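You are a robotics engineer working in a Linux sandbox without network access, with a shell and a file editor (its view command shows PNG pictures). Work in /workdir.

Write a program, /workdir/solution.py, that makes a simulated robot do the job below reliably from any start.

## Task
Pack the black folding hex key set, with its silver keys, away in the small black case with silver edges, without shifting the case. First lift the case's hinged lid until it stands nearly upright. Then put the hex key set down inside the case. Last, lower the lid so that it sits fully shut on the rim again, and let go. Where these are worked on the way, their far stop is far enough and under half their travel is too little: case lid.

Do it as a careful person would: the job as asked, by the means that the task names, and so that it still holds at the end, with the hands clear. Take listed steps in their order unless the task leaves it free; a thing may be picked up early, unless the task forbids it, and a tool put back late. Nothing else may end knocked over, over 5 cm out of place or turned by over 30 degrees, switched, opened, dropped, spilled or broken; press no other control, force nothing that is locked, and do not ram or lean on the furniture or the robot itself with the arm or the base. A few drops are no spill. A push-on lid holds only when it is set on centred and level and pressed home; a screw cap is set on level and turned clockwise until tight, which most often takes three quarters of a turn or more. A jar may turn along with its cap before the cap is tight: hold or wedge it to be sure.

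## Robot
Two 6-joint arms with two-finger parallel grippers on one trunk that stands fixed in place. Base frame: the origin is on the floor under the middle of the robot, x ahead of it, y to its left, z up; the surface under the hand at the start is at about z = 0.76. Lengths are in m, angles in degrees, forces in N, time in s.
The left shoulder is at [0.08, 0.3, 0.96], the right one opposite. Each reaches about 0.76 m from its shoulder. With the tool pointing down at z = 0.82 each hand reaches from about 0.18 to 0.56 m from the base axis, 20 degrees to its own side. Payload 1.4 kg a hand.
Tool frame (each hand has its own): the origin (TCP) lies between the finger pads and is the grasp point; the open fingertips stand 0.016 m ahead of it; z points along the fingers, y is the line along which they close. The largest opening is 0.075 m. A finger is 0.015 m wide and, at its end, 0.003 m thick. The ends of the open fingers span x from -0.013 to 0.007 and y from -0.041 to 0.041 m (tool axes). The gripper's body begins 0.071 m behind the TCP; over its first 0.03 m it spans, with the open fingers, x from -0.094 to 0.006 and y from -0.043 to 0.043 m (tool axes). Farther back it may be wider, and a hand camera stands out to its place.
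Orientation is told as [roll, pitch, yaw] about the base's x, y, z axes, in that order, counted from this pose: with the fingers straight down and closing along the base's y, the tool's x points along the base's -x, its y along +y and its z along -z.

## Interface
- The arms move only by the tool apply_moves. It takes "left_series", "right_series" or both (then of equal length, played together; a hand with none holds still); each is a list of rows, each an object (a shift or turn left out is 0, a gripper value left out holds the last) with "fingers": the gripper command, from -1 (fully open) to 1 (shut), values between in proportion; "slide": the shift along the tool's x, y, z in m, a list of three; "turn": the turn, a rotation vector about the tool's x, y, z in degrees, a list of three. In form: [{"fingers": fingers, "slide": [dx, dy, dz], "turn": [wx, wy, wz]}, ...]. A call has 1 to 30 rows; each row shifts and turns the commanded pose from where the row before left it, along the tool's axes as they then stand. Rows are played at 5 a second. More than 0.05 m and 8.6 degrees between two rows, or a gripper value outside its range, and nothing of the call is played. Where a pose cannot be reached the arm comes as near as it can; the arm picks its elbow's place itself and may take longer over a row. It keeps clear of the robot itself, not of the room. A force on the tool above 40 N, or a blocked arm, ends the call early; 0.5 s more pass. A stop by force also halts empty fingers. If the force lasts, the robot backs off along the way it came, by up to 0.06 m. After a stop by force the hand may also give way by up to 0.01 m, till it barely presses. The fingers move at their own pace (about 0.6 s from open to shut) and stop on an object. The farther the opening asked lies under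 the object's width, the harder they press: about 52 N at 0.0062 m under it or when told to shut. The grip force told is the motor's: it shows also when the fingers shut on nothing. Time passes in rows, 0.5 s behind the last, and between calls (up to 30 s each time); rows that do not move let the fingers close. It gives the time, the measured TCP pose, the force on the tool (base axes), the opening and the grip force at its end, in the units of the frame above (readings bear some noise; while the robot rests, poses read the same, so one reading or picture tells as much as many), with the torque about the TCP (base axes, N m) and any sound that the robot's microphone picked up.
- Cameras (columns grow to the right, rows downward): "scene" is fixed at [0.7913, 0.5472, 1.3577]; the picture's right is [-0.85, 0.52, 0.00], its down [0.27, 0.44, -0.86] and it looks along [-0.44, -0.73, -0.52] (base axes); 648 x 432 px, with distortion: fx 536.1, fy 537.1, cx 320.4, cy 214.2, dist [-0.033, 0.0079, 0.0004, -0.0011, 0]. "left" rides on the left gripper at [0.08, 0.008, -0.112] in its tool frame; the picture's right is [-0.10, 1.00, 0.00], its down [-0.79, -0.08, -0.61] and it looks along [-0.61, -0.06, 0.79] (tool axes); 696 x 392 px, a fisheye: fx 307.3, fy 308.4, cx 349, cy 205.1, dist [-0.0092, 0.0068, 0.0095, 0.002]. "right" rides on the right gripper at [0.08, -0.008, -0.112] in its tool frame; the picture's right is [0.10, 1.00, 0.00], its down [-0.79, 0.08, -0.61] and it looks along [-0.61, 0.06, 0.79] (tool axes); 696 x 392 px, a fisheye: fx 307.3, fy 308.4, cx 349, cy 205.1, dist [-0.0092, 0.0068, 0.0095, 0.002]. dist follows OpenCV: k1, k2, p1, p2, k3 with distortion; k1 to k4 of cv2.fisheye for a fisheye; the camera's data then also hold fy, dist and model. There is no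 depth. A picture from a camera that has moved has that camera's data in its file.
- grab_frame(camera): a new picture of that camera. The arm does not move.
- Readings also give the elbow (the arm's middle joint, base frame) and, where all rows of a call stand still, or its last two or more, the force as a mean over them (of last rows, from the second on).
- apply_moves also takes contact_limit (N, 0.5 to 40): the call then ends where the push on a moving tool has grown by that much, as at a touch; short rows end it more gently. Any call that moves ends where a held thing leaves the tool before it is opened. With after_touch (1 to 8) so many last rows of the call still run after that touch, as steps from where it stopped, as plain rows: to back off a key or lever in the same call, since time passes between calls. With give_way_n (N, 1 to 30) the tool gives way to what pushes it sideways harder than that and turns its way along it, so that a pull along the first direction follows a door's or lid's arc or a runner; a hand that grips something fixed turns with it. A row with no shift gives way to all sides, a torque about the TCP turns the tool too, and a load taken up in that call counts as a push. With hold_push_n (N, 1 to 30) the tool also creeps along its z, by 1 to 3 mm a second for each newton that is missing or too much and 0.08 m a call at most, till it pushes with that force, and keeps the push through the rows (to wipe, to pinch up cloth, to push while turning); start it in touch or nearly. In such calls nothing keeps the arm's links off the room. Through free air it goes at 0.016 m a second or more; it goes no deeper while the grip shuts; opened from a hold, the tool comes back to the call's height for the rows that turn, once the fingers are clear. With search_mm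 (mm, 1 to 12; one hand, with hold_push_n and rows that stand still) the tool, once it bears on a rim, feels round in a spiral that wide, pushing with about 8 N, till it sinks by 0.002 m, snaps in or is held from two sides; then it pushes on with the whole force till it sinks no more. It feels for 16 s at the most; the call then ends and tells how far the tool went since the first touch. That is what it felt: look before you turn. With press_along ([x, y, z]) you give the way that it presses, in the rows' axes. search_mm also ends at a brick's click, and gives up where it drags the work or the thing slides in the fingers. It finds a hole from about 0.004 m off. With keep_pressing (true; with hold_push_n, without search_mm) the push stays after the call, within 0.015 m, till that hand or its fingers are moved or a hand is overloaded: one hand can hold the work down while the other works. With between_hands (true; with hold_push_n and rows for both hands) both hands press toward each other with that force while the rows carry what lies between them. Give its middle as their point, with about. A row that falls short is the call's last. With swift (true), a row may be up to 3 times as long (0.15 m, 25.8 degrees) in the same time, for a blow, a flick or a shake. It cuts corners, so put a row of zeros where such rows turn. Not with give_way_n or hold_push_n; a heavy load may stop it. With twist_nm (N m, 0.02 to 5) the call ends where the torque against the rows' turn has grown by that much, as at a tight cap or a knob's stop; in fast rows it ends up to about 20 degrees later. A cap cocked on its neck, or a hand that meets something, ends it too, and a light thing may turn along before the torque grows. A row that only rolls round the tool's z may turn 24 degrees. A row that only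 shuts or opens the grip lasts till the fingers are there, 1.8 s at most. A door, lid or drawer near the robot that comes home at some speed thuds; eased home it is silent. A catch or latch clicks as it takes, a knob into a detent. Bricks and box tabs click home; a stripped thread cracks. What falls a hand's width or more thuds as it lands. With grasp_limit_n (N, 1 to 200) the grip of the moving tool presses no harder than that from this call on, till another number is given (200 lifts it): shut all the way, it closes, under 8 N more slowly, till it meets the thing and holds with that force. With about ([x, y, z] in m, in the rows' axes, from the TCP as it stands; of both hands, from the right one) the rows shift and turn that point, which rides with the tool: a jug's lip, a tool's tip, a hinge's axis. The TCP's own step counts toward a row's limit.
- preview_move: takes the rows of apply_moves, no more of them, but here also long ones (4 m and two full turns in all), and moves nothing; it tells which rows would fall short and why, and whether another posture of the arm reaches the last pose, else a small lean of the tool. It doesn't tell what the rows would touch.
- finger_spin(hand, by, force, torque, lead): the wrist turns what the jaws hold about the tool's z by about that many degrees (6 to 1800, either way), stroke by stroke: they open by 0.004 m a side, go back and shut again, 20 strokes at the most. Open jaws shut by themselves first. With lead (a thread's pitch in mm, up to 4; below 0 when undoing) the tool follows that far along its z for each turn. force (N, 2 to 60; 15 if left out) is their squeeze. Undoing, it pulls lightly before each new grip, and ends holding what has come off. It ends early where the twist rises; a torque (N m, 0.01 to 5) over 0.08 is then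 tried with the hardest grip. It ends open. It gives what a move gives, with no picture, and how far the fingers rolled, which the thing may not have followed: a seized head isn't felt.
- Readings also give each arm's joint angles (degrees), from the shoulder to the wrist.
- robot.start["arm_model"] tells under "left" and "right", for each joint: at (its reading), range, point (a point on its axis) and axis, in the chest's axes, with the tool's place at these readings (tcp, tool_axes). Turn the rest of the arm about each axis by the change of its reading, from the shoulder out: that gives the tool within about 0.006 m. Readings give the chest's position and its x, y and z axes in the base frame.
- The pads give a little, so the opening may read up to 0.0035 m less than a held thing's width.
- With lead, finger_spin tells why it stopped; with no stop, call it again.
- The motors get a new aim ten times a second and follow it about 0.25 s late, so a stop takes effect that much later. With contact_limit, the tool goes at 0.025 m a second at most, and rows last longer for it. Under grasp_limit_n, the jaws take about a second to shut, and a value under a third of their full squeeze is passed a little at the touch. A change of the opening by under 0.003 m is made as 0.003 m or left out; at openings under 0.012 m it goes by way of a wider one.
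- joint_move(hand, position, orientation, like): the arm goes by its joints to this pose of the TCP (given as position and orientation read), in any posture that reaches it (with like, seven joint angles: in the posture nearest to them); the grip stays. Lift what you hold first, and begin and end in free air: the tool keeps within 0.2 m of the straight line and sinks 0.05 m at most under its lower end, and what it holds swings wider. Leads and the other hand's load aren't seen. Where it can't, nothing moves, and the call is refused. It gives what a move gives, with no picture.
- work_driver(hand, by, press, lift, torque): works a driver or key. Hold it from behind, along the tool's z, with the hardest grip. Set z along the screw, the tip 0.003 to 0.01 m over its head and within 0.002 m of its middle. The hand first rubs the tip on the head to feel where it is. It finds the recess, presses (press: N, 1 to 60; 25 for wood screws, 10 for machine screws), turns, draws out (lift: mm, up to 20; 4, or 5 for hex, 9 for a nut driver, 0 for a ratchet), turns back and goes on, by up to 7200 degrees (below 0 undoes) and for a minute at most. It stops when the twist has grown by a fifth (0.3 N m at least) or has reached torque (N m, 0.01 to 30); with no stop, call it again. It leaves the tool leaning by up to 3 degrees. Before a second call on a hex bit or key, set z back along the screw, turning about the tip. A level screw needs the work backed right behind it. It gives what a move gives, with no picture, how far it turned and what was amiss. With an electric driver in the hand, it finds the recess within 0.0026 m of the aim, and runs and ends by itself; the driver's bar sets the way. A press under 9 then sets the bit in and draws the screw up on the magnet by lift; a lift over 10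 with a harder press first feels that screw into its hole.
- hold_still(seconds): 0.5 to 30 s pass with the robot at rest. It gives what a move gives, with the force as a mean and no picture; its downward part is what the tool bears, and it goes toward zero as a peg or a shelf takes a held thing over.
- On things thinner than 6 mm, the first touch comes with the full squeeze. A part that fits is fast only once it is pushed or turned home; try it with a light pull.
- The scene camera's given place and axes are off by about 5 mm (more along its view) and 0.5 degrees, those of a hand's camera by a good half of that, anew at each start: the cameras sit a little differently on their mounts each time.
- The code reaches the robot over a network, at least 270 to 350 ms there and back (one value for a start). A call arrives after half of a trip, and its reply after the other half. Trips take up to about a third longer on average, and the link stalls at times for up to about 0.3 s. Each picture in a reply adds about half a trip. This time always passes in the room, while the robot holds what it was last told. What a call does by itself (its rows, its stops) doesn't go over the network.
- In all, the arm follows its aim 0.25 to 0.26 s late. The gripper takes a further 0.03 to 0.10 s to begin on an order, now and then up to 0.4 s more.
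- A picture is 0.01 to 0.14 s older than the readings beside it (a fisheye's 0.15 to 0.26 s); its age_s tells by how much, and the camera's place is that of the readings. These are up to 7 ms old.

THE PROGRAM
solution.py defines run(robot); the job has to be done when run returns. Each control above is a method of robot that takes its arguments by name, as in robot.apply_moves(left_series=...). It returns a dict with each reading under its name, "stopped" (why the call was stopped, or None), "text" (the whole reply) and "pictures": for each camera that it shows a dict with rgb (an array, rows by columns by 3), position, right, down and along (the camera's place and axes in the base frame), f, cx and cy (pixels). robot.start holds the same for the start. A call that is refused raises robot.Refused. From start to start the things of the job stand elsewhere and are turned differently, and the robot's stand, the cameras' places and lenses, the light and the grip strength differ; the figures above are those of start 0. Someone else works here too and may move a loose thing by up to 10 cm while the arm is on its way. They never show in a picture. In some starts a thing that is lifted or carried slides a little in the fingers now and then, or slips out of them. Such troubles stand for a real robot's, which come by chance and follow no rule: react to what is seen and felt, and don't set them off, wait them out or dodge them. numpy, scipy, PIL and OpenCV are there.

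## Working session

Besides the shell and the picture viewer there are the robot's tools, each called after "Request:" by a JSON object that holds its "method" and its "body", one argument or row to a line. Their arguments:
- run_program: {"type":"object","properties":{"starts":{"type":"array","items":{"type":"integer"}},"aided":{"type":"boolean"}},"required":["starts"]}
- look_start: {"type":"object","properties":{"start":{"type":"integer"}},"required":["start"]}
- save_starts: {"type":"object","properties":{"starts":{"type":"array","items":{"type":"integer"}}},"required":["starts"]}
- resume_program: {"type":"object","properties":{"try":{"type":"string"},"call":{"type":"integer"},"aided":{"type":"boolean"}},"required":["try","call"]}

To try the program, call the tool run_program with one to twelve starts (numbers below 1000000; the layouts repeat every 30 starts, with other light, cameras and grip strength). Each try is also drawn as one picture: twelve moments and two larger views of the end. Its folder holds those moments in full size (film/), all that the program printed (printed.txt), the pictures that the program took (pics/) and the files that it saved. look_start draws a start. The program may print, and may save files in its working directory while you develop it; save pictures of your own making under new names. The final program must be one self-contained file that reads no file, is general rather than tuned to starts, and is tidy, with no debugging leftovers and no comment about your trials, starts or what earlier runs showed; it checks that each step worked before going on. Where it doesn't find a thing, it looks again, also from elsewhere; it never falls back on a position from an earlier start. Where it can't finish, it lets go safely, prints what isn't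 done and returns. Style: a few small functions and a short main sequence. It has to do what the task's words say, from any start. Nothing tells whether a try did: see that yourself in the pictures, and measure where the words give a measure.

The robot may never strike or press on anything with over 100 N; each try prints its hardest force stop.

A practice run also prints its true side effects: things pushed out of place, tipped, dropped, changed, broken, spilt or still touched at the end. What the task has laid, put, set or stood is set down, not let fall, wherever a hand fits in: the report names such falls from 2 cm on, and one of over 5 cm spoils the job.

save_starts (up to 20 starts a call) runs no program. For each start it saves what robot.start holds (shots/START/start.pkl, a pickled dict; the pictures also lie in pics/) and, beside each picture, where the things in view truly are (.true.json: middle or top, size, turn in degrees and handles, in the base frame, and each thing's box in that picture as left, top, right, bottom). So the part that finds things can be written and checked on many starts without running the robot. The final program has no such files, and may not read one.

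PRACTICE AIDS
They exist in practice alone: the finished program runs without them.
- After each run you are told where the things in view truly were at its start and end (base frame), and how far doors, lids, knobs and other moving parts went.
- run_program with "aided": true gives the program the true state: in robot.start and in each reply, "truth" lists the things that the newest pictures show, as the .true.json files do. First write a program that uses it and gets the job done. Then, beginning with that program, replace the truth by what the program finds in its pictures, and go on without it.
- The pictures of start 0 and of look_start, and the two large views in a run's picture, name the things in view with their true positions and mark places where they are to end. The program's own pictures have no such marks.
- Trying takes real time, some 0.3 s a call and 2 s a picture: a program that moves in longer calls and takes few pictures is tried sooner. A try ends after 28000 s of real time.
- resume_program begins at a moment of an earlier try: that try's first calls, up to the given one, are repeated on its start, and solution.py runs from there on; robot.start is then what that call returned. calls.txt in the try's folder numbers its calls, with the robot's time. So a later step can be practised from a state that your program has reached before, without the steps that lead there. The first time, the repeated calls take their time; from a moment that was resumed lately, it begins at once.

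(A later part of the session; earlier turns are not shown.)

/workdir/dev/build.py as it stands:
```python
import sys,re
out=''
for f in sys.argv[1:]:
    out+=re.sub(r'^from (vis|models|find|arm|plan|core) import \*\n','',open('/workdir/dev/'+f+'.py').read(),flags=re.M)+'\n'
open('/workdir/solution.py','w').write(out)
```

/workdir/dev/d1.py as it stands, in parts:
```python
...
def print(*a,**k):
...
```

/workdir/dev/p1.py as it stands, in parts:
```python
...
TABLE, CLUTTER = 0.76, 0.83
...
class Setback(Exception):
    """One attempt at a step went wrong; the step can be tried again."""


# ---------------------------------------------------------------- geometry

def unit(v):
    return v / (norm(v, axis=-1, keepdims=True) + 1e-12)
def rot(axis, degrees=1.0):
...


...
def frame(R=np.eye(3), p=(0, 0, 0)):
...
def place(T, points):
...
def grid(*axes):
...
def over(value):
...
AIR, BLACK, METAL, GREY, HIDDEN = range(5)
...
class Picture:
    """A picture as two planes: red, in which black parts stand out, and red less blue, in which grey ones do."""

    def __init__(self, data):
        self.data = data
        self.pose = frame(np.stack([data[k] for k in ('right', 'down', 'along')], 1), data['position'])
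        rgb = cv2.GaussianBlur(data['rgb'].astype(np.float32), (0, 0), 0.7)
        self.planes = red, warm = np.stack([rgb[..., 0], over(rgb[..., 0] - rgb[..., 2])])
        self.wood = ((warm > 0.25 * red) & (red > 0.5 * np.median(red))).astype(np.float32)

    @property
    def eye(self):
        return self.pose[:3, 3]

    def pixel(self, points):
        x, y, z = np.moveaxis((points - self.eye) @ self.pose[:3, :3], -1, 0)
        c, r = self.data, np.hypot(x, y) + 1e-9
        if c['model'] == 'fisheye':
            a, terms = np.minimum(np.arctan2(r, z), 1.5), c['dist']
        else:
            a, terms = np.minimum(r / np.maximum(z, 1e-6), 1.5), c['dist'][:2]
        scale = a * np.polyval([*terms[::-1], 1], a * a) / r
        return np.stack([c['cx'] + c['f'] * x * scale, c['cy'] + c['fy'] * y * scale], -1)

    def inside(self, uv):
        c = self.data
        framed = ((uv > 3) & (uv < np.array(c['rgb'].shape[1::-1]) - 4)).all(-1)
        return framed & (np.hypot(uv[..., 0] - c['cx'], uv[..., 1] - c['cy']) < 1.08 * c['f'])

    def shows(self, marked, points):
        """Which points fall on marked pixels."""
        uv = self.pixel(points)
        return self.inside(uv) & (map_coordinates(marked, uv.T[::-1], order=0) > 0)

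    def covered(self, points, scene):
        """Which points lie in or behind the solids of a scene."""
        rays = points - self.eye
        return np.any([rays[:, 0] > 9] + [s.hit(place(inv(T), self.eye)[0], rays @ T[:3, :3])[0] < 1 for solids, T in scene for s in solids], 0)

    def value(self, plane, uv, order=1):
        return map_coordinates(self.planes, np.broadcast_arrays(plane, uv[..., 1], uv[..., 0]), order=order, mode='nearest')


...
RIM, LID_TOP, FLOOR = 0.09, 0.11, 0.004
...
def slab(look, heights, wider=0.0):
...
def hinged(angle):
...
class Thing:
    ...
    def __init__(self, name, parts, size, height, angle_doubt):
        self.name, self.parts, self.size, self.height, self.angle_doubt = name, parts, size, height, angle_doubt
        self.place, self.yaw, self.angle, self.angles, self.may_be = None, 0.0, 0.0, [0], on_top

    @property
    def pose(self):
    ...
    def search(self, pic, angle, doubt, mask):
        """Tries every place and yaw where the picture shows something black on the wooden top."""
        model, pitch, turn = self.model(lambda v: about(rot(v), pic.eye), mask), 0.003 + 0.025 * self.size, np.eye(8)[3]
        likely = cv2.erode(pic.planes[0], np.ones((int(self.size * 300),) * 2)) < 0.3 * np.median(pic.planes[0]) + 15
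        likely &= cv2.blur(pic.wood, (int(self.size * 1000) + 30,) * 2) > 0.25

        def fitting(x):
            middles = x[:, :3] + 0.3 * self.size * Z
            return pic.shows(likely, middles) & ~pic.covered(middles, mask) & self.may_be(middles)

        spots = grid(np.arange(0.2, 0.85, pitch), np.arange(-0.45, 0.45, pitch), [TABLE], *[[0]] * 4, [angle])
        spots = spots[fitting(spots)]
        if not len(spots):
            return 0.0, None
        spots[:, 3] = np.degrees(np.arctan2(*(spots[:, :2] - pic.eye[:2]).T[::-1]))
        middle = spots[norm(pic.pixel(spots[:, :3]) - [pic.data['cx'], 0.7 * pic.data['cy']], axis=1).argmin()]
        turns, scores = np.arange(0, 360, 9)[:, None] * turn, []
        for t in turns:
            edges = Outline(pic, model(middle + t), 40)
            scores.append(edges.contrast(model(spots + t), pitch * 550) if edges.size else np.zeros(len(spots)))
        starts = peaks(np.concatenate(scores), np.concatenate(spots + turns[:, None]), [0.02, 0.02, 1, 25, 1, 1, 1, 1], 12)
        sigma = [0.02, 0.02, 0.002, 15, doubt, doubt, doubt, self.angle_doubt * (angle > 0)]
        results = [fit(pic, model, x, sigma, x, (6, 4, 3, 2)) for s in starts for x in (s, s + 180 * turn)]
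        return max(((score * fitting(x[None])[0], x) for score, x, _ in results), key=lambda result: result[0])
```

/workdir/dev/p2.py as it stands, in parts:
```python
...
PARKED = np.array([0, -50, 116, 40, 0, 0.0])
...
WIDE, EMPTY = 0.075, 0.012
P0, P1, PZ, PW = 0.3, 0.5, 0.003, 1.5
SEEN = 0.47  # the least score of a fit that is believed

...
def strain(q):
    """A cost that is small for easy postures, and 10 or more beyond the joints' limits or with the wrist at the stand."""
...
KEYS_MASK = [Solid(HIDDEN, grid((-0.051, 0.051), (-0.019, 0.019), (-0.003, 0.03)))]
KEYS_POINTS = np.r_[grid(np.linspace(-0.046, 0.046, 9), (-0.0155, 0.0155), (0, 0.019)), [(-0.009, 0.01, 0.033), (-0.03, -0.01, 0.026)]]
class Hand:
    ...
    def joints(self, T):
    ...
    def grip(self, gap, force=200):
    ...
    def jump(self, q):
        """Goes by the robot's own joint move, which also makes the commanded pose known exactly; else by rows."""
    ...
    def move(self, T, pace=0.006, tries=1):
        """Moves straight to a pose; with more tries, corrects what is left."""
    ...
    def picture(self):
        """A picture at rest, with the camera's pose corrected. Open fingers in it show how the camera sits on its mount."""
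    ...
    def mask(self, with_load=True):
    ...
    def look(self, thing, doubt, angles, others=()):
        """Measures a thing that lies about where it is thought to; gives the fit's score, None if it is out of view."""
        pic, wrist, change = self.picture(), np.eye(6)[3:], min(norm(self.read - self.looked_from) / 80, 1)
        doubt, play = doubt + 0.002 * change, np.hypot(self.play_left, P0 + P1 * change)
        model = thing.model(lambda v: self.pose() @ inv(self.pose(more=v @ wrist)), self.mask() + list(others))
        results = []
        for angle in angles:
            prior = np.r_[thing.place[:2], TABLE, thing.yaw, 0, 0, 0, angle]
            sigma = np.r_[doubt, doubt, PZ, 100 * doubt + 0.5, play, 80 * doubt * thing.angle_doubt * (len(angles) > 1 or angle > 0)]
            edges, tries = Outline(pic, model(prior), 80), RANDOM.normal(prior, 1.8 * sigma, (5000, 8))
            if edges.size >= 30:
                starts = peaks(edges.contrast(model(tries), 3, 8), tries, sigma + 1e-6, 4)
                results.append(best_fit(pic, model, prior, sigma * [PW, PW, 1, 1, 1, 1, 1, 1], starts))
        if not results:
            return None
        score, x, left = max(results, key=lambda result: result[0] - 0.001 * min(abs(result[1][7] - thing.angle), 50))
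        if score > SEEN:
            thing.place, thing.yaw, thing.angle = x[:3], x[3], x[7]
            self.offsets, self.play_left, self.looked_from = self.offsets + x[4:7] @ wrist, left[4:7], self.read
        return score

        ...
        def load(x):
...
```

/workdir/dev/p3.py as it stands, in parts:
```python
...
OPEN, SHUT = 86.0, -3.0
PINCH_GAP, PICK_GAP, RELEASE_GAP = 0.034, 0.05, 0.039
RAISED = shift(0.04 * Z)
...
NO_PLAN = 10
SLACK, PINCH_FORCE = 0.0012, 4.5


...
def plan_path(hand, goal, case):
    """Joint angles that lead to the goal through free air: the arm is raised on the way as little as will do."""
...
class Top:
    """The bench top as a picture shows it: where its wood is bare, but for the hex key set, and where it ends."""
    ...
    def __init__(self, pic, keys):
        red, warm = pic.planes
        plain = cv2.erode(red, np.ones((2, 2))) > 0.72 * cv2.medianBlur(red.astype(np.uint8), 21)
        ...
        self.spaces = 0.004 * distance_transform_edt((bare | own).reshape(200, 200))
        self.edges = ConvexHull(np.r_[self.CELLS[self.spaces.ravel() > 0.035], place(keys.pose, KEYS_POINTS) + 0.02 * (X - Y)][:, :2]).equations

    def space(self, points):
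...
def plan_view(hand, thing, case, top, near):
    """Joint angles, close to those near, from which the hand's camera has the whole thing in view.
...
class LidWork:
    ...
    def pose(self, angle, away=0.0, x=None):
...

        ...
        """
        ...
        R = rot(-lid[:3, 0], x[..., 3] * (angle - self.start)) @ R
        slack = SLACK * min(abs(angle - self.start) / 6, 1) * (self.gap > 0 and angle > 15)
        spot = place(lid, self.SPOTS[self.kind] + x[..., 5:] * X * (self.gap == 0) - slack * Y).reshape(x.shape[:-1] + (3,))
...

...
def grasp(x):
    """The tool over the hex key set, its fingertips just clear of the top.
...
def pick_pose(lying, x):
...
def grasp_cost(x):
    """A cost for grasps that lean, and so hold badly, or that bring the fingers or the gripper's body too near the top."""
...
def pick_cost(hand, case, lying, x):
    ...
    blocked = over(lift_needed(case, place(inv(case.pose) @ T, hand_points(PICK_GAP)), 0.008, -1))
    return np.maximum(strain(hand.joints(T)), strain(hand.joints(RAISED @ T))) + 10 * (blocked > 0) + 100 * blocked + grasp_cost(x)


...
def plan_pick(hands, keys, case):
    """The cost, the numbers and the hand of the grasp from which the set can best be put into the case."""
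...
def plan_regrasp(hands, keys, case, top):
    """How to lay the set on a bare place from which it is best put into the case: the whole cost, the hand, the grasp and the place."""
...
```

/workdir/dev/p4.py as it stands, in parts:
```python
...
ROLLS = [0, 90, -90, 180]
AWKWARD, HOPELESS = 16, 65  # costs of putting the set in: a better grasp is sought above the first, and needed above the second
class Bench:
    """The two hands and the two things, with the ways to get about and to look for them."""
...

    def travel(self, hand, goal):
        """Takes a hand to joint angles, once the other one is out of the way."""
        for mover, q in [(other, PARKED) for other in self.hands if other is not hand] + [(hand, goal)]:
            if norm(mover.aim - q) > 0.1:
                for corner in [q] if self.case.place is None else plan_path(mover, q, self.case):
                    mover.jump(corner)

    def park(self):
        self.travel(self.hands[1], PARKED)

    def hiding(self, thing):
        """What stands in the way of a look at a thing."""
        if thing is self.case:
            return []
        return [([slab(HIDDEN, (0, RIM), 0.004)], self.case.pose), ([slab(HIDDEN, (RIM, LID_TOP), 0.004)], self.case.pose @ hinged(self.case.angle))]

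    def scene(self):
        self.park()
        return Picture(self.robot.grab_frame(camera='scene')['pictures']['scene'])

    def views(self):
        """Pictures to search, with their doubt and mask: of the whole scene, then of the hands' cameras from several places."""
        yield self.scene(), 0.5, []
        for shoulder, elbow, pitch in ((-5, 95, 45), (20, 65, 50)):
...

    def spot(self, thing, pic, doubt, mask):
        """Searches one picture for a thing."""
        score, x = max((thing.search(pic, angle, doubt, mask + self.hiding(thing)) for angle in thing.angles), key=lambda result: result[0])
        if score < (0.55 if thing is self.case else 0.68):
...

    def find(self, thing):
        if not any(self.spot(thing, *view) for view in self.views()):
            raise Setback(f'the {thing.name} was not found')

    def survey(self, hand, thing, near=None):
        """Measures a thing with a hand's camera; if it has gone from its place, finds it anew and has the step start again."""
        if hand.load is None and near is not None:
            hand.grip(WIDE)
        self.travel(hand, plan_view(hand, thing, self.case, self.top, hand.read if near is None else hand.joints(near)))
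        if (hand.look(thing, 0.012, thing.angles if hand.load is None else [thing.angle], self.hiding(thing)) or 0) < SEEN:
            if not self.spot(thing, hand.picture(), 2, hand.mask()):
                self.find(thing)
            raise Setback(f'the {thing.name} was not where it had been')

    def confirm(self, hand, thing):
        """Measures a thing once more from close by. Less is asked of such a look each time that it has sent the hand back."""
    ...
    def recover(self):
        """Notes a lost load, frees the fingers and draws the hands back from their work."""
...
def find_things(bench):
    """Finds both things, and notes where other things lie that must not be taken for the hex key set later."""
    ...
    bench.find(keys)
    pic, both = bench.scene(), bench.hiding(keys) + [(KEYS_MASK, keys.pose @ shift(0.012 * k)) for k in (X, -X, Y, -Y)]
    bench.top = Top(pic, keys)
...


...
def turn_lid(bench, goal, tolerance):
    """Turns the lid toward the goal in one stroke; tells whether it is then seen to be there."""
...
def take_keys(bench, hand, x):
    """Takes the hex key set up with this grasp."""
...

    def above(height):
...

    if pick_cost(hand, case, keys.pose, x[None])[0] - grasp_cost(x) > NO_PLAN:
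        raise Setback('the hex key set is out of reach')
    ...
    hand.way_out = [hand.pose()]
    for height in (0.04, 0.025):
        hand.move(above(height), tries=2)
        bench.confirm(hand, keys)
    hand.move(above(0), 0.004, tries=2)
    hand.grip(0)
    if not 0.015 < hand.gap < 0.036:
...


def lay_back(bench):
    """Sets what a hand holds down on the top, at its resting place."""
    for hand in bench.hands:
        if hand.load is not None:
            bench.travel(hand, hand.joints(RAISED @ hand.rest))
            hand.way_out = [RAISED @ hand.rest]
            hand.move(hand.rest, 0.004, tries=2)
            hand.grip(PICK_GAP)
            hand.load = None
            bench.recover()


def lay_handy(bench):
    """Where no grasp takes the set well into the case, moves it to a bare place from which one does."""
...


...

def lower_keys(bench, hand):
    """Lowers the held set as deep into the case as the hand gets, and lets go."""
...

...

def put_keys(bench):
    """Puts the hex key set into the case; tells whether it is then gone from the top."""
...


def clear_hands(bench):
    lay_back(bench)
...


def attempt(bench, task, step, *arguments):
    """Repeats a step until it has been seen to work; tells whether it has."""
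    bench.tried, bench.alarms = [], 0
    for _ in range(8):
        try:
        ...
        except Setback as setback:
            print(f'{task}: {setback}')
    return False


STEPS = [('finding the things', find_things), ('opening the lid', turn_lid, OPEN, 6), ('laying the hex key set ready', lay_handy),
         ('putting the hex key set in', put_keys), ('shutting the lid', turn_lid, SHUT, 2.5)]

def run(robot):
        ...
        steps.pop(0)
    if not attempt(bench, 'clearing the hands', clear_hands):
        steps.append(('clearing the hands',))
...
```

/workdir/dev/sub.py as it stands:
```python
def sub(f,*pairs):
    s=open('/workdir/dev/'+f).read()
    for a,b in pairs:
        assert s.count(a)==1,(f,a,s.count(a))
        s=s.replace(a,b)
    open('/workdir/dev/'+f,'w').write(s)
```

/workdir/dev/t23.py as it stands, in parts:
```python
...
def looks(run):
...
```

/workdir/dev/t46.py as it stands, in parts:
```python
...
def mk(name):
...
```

```bash
cd /workdir/dev; mkdir -p old/026; cp p?.py d1.py old/026/; cat > /tmp/e.py <<'E'
import sys; sys.path.insert(0,'/workdir/dev')
from sub import sub
sub('p1.py',
("        self.place, self.yaw, self.angle, self.angles, self.may_be = None, 0.0, 0.0, [0], on_top\n",
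 "        self.place, self.yaw, self.angle, self.angles, self.may_be = None, 0.0, 0.0, [0], on_top\n        self.only_spotted = True  # till a hand's camera has measured it, it may stand the other way round\n"),
("""        def fitting(x):
            middles = x[:, :3] + 0.3 * self.size * Z
            return pic.shows(likely, middles) & ~pic.covered(middles, mask) & self.may_be(middles)
""","""        def fitting(x):
            middles = x[:, :3] + 0.3 * self.size * Z
            return pic.shows(likely, middles) & ~pic.covered(middles, mask) & self.may_be(middles)

        def plausible(x):
            body = place(frame(rot(Z, x[3]), x[:3]), self.size * grid(np.linspace(-0.7, 0.7, 5), (-0.25, 0, 0.25), [0.3]))
            return fitting(x[None])[0] and (self.may_be(body) & ~pic.covered(body, mask)).mean() > 0.7
"""),
("score * fitting(x[None])[0], x)","score * plausible(x), x)"))
sub('p2.py',
("P0, P1, PZ, PW = 0.3, 0.5, 0.003, 1.5\n",""),
("P0 + P1 * change","0.3 + 0.5 * change"),
("""        for angle in angles:
            prior = np.r_[thing.place[:2], TABLE, thing.yaw, 0, 0, 0, angle]
            sigma = np.r_[doubt, doubt, PZ,""","""        for yaw, angle in [(thing.yaw, angle) for angle in angles] + [(thing.yaw + 180, thing.angle)] * thing.only_spotted:
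            prior = np.r_[thing.place[:2], TABLE, yaw, 0, 0, 0, angle]
            sigma = np.r_[doubt, doubt, 0.003,"""),
("sigma * [PW, PW, 1, 1, 1, 1, 1, 1]","sigma * [1.5, 1.5, 1, 1, 1, 1, 1, 1]"),
("thing.place, thing.yaw, thing.angle = x[:3], x[3], x[7]\n            self.offsets","thing.place, thing.yaw, thing.angle, thing.only_spotted = x[:3], x[3], x[7], False\n            self.offsets"))
sub('p3.py',
("SLACK, PINCH_FORCE = 0.0012, 4.5\n","PINCH_FORCE = 4.5  # light enough for the tab to turn between the fingers\n"),
("slack = SLACK * min","slack = 0.0012 * min"),
("        self.edges = ConvexHull(np.r_[self.CELLS[self.spaces.ravel() > 0.035], place(keys.pose, KEYS_POINTS) + 0.02 * (X - Y)][:, :2]).equations\n",
 "        inner = self.CELLS[self.spaces.ravel() > min(0.035, self.spaces.max() / 2)]\n        self.edges = ConvexHull(np.r_[inner, [keys.place]][:, :2]).equations\n"),
("""    return np.maximum(strain(hand.joints(T)), strain(hand.joints(RAISED @ T))) + 10 * (blocked > 0) + 100 * blocked + grasp_cost(x)
""","""    q = np.stack([hand.joints(T), hand.joints(RAISED @ T)])
    stretched = 5 * (over(26 - q[..., 2]) / 14) ** 2  # a stretched arm cannot be led finely
    return (strain(q) + np.minimum(stretched, 5)).max(0) + 10 * (blocked > 0) + 100 * blocked + grasp_cost(x)
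"""))
sub('p4.py',
('''    def travel(self, hand, goal):
        """Takes a hand to joint angles, once the other one is out of the way."""
        for mover, q in [(other, PARKED) for other in self.hands if other is not hand] + [(hand, goal)]:
            if norm(mover.aim - q) > 0.1:
                for corner in [q] if self.case.place is None else plan_path(mover, q, self.case):
                    mover.jump(corner)

    def park(self):
        self.travel(self.hands[1], PARKED)

    def hiding(self, thing):
        """What stands in the way of a look at a thing."""
        if thing is self.case:
            return []
        return [([slab(HIDDEN, (0, RIM), 0.004)], self.case.pose), ([slab(HIDDEN, (RIM, LID_TOP), 0.004)], self.case.pose @ hinged(self.case.angle))]

    def scene(self):
        self.park()
''','''    @property
    def carrier(self):
        return next((hand for hand in self.hands if hand.load is not None), None)

    def steer(self, hand, goal):
        if norm(hand.aim - goal) > 0.1:
            for corner in [goal] if self.case.place is None else plan_path(hand, goal, self.case):
                hand.jump(corner)

    def park(self, but=None):
        for hand in self.hands:
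            if hand is not but:
                self.steer(hand, PARKED)

    def travel(self, hand, goal):
        """Takes a hand to joint angles, once the other one is out of the way."""
        self.park(but=hand)
        self.steer(hand, goal)

    def hiding(self, thing, margin=0.004):
        """What stands in the way of a look at a thing."""
        if thing is self.case:
            return []
        parts = ((0, RIM, 0), (RIM - margin, LID_TOP, self.case.angle))
        return [([slab(HIDDEN, (low, high + margin), margin)], self.case.pose @ hinged(angle)) for low, high, angle in parts]

    def scene(self):
        self.park(but=self.carrier)
'''),
("yield self.scene(), 0.5, []","yield self.scene(), 0.5, self.carrier.mask() if self.carrier else []"),
("mask + self.hiding(thing)) for angle","mask + self.hiding(thing, 0.012)) for angle"),
("        thing.place, thing.yaw, thing.angle = x[:3], x[3], x[7]\n        return True","        thing.place, thing.yaw, thing.angle, thing.only_spotted = x[:3], x[3], x[7], True\n        return True"),
('''    def survey(self, hand, thing, near=None):
        """Measures a thing with a hand's camera; if it has gone from its place, finds it anew and has the step start again."""
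        if hand.load is None and near is not None:
            hand.grip(WIDE)
        self.travel(hand, plan_view(hand, thing, self.case, self.top, hand.read if near is None else hand.joints(near)))
        if (hand.look(thing, 0.012, thing.angles if hand.load is None else [thing.angle], self.hiding(thing)) or 0) < SEEN:
            if not self.spot(thing, hand.picture(), 2, hand.mask()):
                self.find(thing)
            raise Setback(f'the {thing.name} was not where it had been')
''','''    def measure(self, hand, thing, near):
        """Takes a hand's camera to a thing and gives the score of that look."""
        if hand.load is None and near is not None:
            hand.grip(WIDE)
        self.travel(hand, plan_view(hand, thing, self.case, self.top, hand.read if near is None else hand.joints(near)))
        return hand.look(thing, 0.012, thing.angles if hand.load is None else [thing.angle], self.hiding(thing)) or 0

    def survey(self, hand, thing, near=None):
        """Measures a thing; if it has gone from its place, finds it anew and has the step start again."""
        yaw = thing.yaw
        if self.measure(hand, thing, near) < SEEN:
            if not self.spot(thing, hand.picture(), 2, hand.mask()):
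                self.find(thing)
            raise Setback(f'the {thing.name} was not where it had been')
        if abs(thing.yaw - yaw) > 90:
            raise Setback(f'the {thing.name} stands the other way round')
'''),
("bench.hiding(keys) + [(KEYS_MASK","bench.hiding(keys, 0.012) + [(KEYS_MASK"),
("""    if pick_cost(hand, case, keys.pose, x[None])[0] - grasp_cost(x) > NO_PLAN:""","""    if strain(hand.joints(above(0.025))) > NO_PLAN or pick_cost(hand, case, keys.pose, x[None])[0] - grasp_cost(x) > 1.5 * NO_PLAN:"""),
("""    for height in (0.04, 0.025):
        hand.move(above(height), tries=2)
        bench.confirm(hand, keys)
    hand.move(above(0), 0.004, tries=2)
""","""    for height in (0.04, 0.025, 0):
        bench.confirm(hand, keys)
        hand.move(above(height), 0.004, tries=2)
"""),
('''    for hand in bench.hands:
        if hand.load is not None:
            bench.travel(hand, hand.joints(RAISED @ hand.rest))
            hand.way_out = [RAISED @ hand.rest]
            hand.move(hand.rest, 0.004, tries=2)
            hand.grip(PICK_GAP)
            hand.load = None
            bench.recover()
''','''    if hand := bench.carrier:
        bench.travel(hand, hand.joints(RAISED @ hand.rest))
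        hand.way_out = [RAISED @ hand.rest]
        hand.move(hand.rest, 0.004, tries=2)
        hand.grip(PICK_GAP)
        hand.load = None
        bench.recover()
'''))
s=open('p4.py').read()
a,b=s.index('def lay_handy'),s.index('def lower_keys')
s=s[:a]+'''def lay_handy(bench, cost_now):
    """Moves the hex key set to a bare place from which it goes much better into the case; tells whether there was one."""
    case, keys = bench.case, bench.keys
    cost, hand, x, lying = plan_regrasp(bench.hands, keys, case, Top(bench.scene(), keys))
    if cost > 0.6 * cost_now:
        return False
    bench.survey(hand, keys, pick_pose(keys.pose, x))
    lying[2, 3] = keys.place[2]
    take_keys(bench, hand, x)
    hand.rest = lying @ grasp(x)
    lay_back(bench)
    return True


def pick_keys(bench):
    """Takes the hex key set up with the hand and the grasp that suit the case best; or first lays it more handily."""
    case, keys = bench.case, bench.keys
    if keys.place is None:
        bench.find(keys)
    cost, x, hand = plan_pick(bench.hands, keys, case)
    if cost < AWKWARD or not lay_handy(bench, cost):
        bench.survey(hand, keys, pick_pose(keys.pose, x))
        take_keys(bench, hand, plan_pick([hand], keys, case)[1])


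'''+s[b:]
a,b=s.index('def put_keys'),s.index('def clear_hands')
s=s[:a]+'''def lies_outside(bench):
    """Whether the hex key set is seen on the top: in the whole scene, and then clearly from close by."""
    keys = bench.keys
    if not bench.spot(keys, *next(bench.views())):
        return False
    _, x, hand = plan_pick(bench.hands, keys, bench.case)
    return bench.measure(hand, keys, pick_pose(keys.pose, x)) > 0.58


def put_keys(bench):
    """Does the next thing toward having the hex key set in the case; tells whether it is in."""
    if bench.released:
        bench.released = not lies_outside(bench)
        return bench.released
    if bench.case.angle < OPEN - 12:
        lay_back(bench)
        turn_lid(bench, OPEN, 6)
    elif bench.carrier:
        lower_keys(bench, bench.carrier)
    else:
        pick_keys(bench)
    return False


'''+s[b:]
s=s.replace('''def attempt(bench, task, step, *arguments):
    """Repeats a step until it has been seen to work; tells whether it has."""
    bench.tried, bench.alarms = [], 0
    for _ in range(8):''','''def attempt(bench, task, tries, step, *arguments):
    """Repeats a step until it has been seen to work; tells whether it has."""
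    bench.tried, bench.alarms = [], 0
    for _ in range(tries):''')
s=s.replace('''STEPS = [('finding the things', find_things), ('opening the lid', turn_lid, OPEN, 6), ('laying the hex key set ready', lay_handy),
         ('putting the hex key set in', put_keys), ('shutting the lid', turn_lid, SHUT, 2.5)]''','''STEPS = [('finding the things', 3, find_things), ('opening the lid', 10, turn_lid, OPEN, 6),
         ('putting the hex key set in', 30, put_keys), ('shutting the lid', 10, turn_lid, SHUT, 2.5)]''')
s=s.replace("'clearing the hands', clear_hands)","'clearing the hands', 5, clear_hands)")
open('p4.py','w').write(s)
E
python3 /tmp/e.py && grep -n "plausible" p1.py
```

```text
313:        def plausible(x):
330:        return max(((score * plausible(x), x) for score, x, _ in results), key=lambda result: result[0])
```

```bash
cd /workdir/dev; export OMP_NUM_THREADS=1 OPENBLAS_NUM_THREADS=1; python3 - <<'E'
import sys; sys.path.insert(0,'/workdir/dev')
from sub import sub
sub('p1.py',('''    """One attempt at a step went wrong; the step can be tried again."""
''','''    """One attempt at a step went wrong; the step can be tried again."""


class NotFound(Setback):
    """A thing was not seen from any place."""
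'''))
sub('p4.py',("raise Setback(f'the {thing.name} was not found')","raise NotFound(f'the {thing.name} was not found')"),
("""    for _ in range(tries):
        try:
            bench.recover()""","""    while tries:
        tries -= 1
        try:
            bench.recover()"""),
("""            print(f'{task}: {setback}')
""","""            print(f'{task}: {setback}')
            if isinstance(setback, NotFound):
                tries //= 3
"""),("('finding the things', 3,","('finding the things', 6,"))
E
cat > t47.py <<'E'
# search for the set in all scene pictures of runs
from t46 import *
exec(open('p4.py').read())
def pic_of(f):
    j=json.load(open(f[:-4]+'.json'));j['rgb']=cv2.imread(f)[:,:,::-1].copy();j.setdefault('f',j.get('fx'));return Picture(j)
for run in sys.argv[1:]:
    fs=sorted(glob.glob(run+'/pics/*scene.png'));L=pickle.load(open(run+'/looks.pkl','rb'));b=Bench.__new__(Bench);b.case,b.keys=mk('case'),mk('k')
    first=pic_of(fs[1]);b.scene=lambda:first;b.views=lambda:iter([(first,0.5,[])])
    try: find_things(b)
    except NotFound as e: print(run,e);continue
    out=[]
    for f in fs[4:][-3:]:
        n=int(os.path.basename(f)[:3]);C=[r for r in L if r['thing'][0]=='case' and (r['score'] or 0)>SEEN and r['after'][2]>70 and r['n']<n]
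        if not C: continue
        b.case.place,b.case.yaw,b.case.angle=C[-1]['after'];pic=pic_of(f)
        q,x=max((b.keys.search(pic,a,0.5,b.hiding(b.keys,0.012)) for a in ROLLS),key=lambda r:r[0])
        out.append(f"{n}:{q:.2f}"+(f'{(x[:2]*1e3).round()}' if q>0.5 else ''))
    print(run[8:],*out,flush=True)
E
(timeout 570 python3 t47.py ../runs/026_start{63,68,69,71,75,77} > /tmp/a.txt 2>&1 & timeout 570 python3 t47.py ../runs/026_start{80,83,86} ../runs/021* ../runs/019* > /tmp/b.txt 2>&1; wait); cat /tmp/a.txt /tmp/b.txt
```

```text
../runs/026_start63 the case was not found
026_start68 90:0.80[545 -4] 159:0.15
026_start69 333:0.36 341:0.37 348:0.36
026_start71 230:0.73[536 -429] 249:0.73[536 -429] 256:0.73[536 -429]
026_start75 195:0.49 203:0.49 211:0.49
026_start77 183:0.29
026_start80 80:0.81[500 72] 145:0.30
026_start83 108:0.89[657 165] 180:0.34
../runs/026_start86 the hex key set was not found
021_start11 151:0.29
021_start17 148:0.18
021_start25 122:0.91[502 -39] 188:0.13
021_start8 223:0.86[550 -18] 285:0.29
019_start20 74:0.41 120:0.41
019_start23 87:0.88[644 161] 139:0.25
019_start25 112:0.91[502 -39] 171:0.25 200:0.37
019_start8 201:0.89[533 -20] 237:0.89[530 -28] 260:0.90[528 -29]
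```

```bash
cd /workdir; grep search runs/026_start63/log.txt | head -4;  grep search runs/026_start86/log.txt | head -4; python3 - <<'E'
import cv2,numpy as np,glob
def sc(s): return sorted(glob.glob(f'/workdir/runs/026_start{s}/pics/*scene.png'))
a=cv2.imread(sc(71)[-1]);c=cv2.resize(a[330:432,320:473],(648,432),interpolation=cv2.INTER_CUBIC)
cv2.imwrite('/workdir/viz/a.png',np.hstack([cv2.imread(sc(63)[1]),cv2.imread(sc(86)[1]),c]))
E
```

```text
[3] search case 0 q0.50 [579.1 -107.2 759.8 99.8 0.1 0.0 -0.0 0.0]
[6] search case 0 q0.93 [564.3 -114.5 760.0 268.7 1.2 -1.1 -0.2 0.0]
[8] search hex key set 0 q0.94 [348.0 -110.2 760.0 47.8 -0.0 -0.0 -0.0 0.0]
[126] search hex key set 0 q0.41 [524.5 -373.6 760.0 195.0 -0.0 0.0 -0.0 0.0]
[3] search case 0 q0.76 [505.3 -109.0 760.2 162.7 -0.4 0.2 -0.0 0.0]
[4] search hex key set 0 q0.34 [536.9 -329.0 760.0 152.0 -0.0 0.0 0.0 0.0]
[7] search hex key set 0 q0.90 [359.9 -182.5 760.0 221.0 -0.6 1.5 0.6 0.0]
[121] search hex key set 0 q0.38 [328.7 -283.6 760.0 314.6 -0.1 0.0 0.1 0.0]
```

View /workdir/viz/a.png

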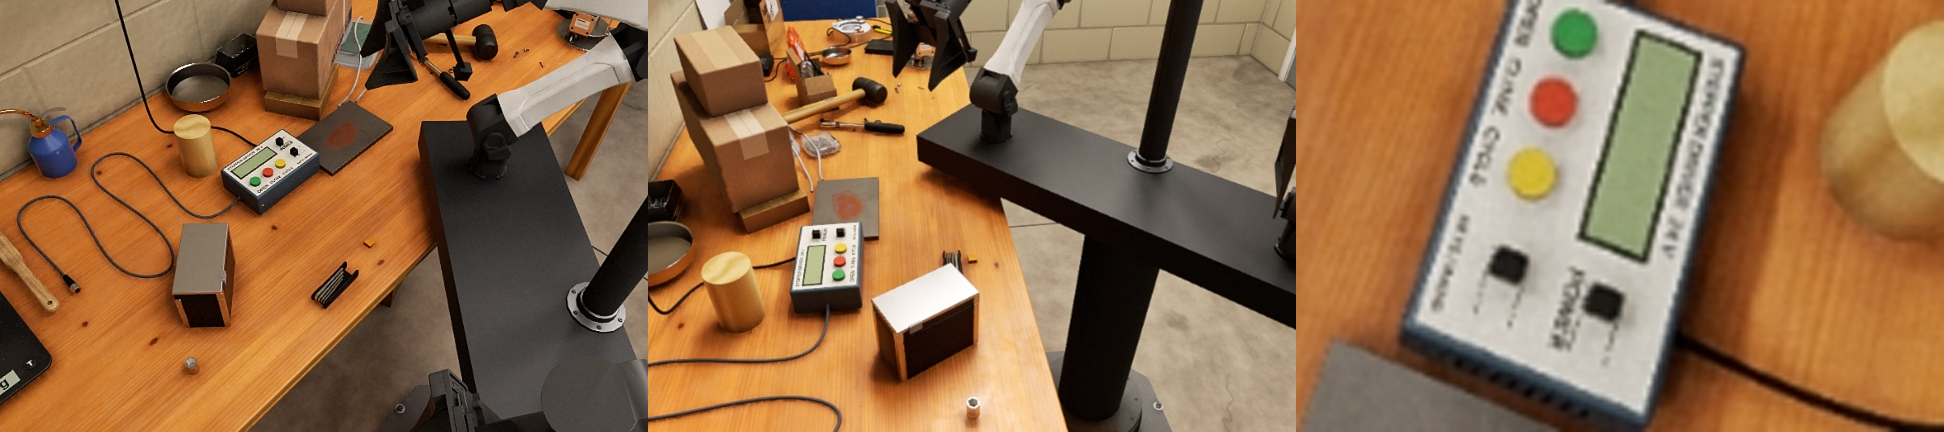

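```bash
cd /workdir/dev; export OMP_NUM_THREADS=1 OPENBLAS_NUM_THREADS=1; python3 - <<'E'
import sys; sys.path.insert(0,'/workdir/dev')
from sub import sub
sub('p1.py',("(self.may_be(body) & ~pic.covered(body, mask)).mean() > 0.7","(self.may_be(body) & pic.inside(pic.pixel(body)) & ~pic.covered(body, mask)).mean() > 0.7"))
E
timeout 570 python3 t47.py ../runs/026_start{71,75}; cat t22.py | head -30; ls ../shots | wc -l
```

```text
026_start71 230:0.33 249:0.34 256:0.32
026_start75 195:0.33 203:0.32 211:0.33
from t9 import *
for s in range(30):
    hands,case,keys=setup(s);pic=Picture(load(s)[0]['pictures']['scene']);red,warm=pic.planes
    u=np.quantile(warm,0.97)
    G=grid(np.arange(0.05,0.18,0.004),np.arange(-0.15,0.15,0.004),[TABLE]);uv=pic.pixel(G);m=pic.inside(uv)
    print(s,f'usual {u:.0f} floor {np.quantile(pic.value(1,uv[m]),0.9)/u if m.any() else 0:.2f}',keys.place[:2],case.place[:2],end=' | ' if s%2==0 else '\n')
30
```

```bash
cd /workdir/dev; export OMP_NUM_THREADS=1 OPENBLAS_NUM_THREADS=1; cat > t48.py <<'E'
from t46 import *
exec(open('p4.py').read())
for s in range(int(sys.argv[1]),int(sys.argv[2])):
    d,T=load(s);pic=Picture(d['pictures']['scene']);b=Bench.__new__(Bench);b.case,b.keys=mk('case'),mk('k');out=f'{s}'
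    for t,n in((b.case,'instrument case'),(b.keys,'folding hex key set')):
        q,x=t.search(pic,0,0.5,b.hiding(t,0.012));c=T[n];e=norm(x[:2]-c['centre'][:2])*1e3;y=(x[3]-c['yaw']+180)%360-180
        out+=f' {q:.2f}'+(f'(e{e:.0f} y{y:.0f})' if e>20 or abs(y)>8 else '')
        t.place,t.yaw=np.r_[c['centre'][:2],TABLE],c['yaw']
    print(out,end=' | ',flush=True)
E
(timeout 570 python3 t48.py 0 15 > /tmp/a.txt 2>&1 & timeout 570 python3 t48.py 15 30 > /tmp/b.txt 2>&1; wait); cat /tmp/a.txt /tmp/b.txt; cd ..; python3 dev/build.py p1 p2 p3 p4 d1
```

```text
0 0.75 0.91 | 1 0.80 0.90 | 2 0.68 0.77 | 3 0.94 0.82 | 4 0.77 0.86 | 5 0.95 0.90 | 6 0.48(e44 y89) 0.92 | 7 0.89 0.93 | 8 0.94 0.89 | 9 0.74 0.88 | 10 0.94 0.84 | 11 0.95 0.90 | 12 0.77 0.87 | 13 0.96 0.81 | 14 0.97 0.93 | 15 0.88 0.91 | 16 0.94 0.88 | 17 0.98 0.95 | 18 0.90 0.90 | 19 0.95 0.92 | 20 0.74 0.87 | 21 0.94 0.93(e22 y1) | 22 0.75 0.76 | 23 0.97 0.90 | 24 0.83 0.87 | 25 0.95 0.90 | 26 0.88 0.88(e21 y-0) | 27 0.95 0.84 | 28 0.77 0.89 | 29 0.90 0.48(e421 y-64) | 
```

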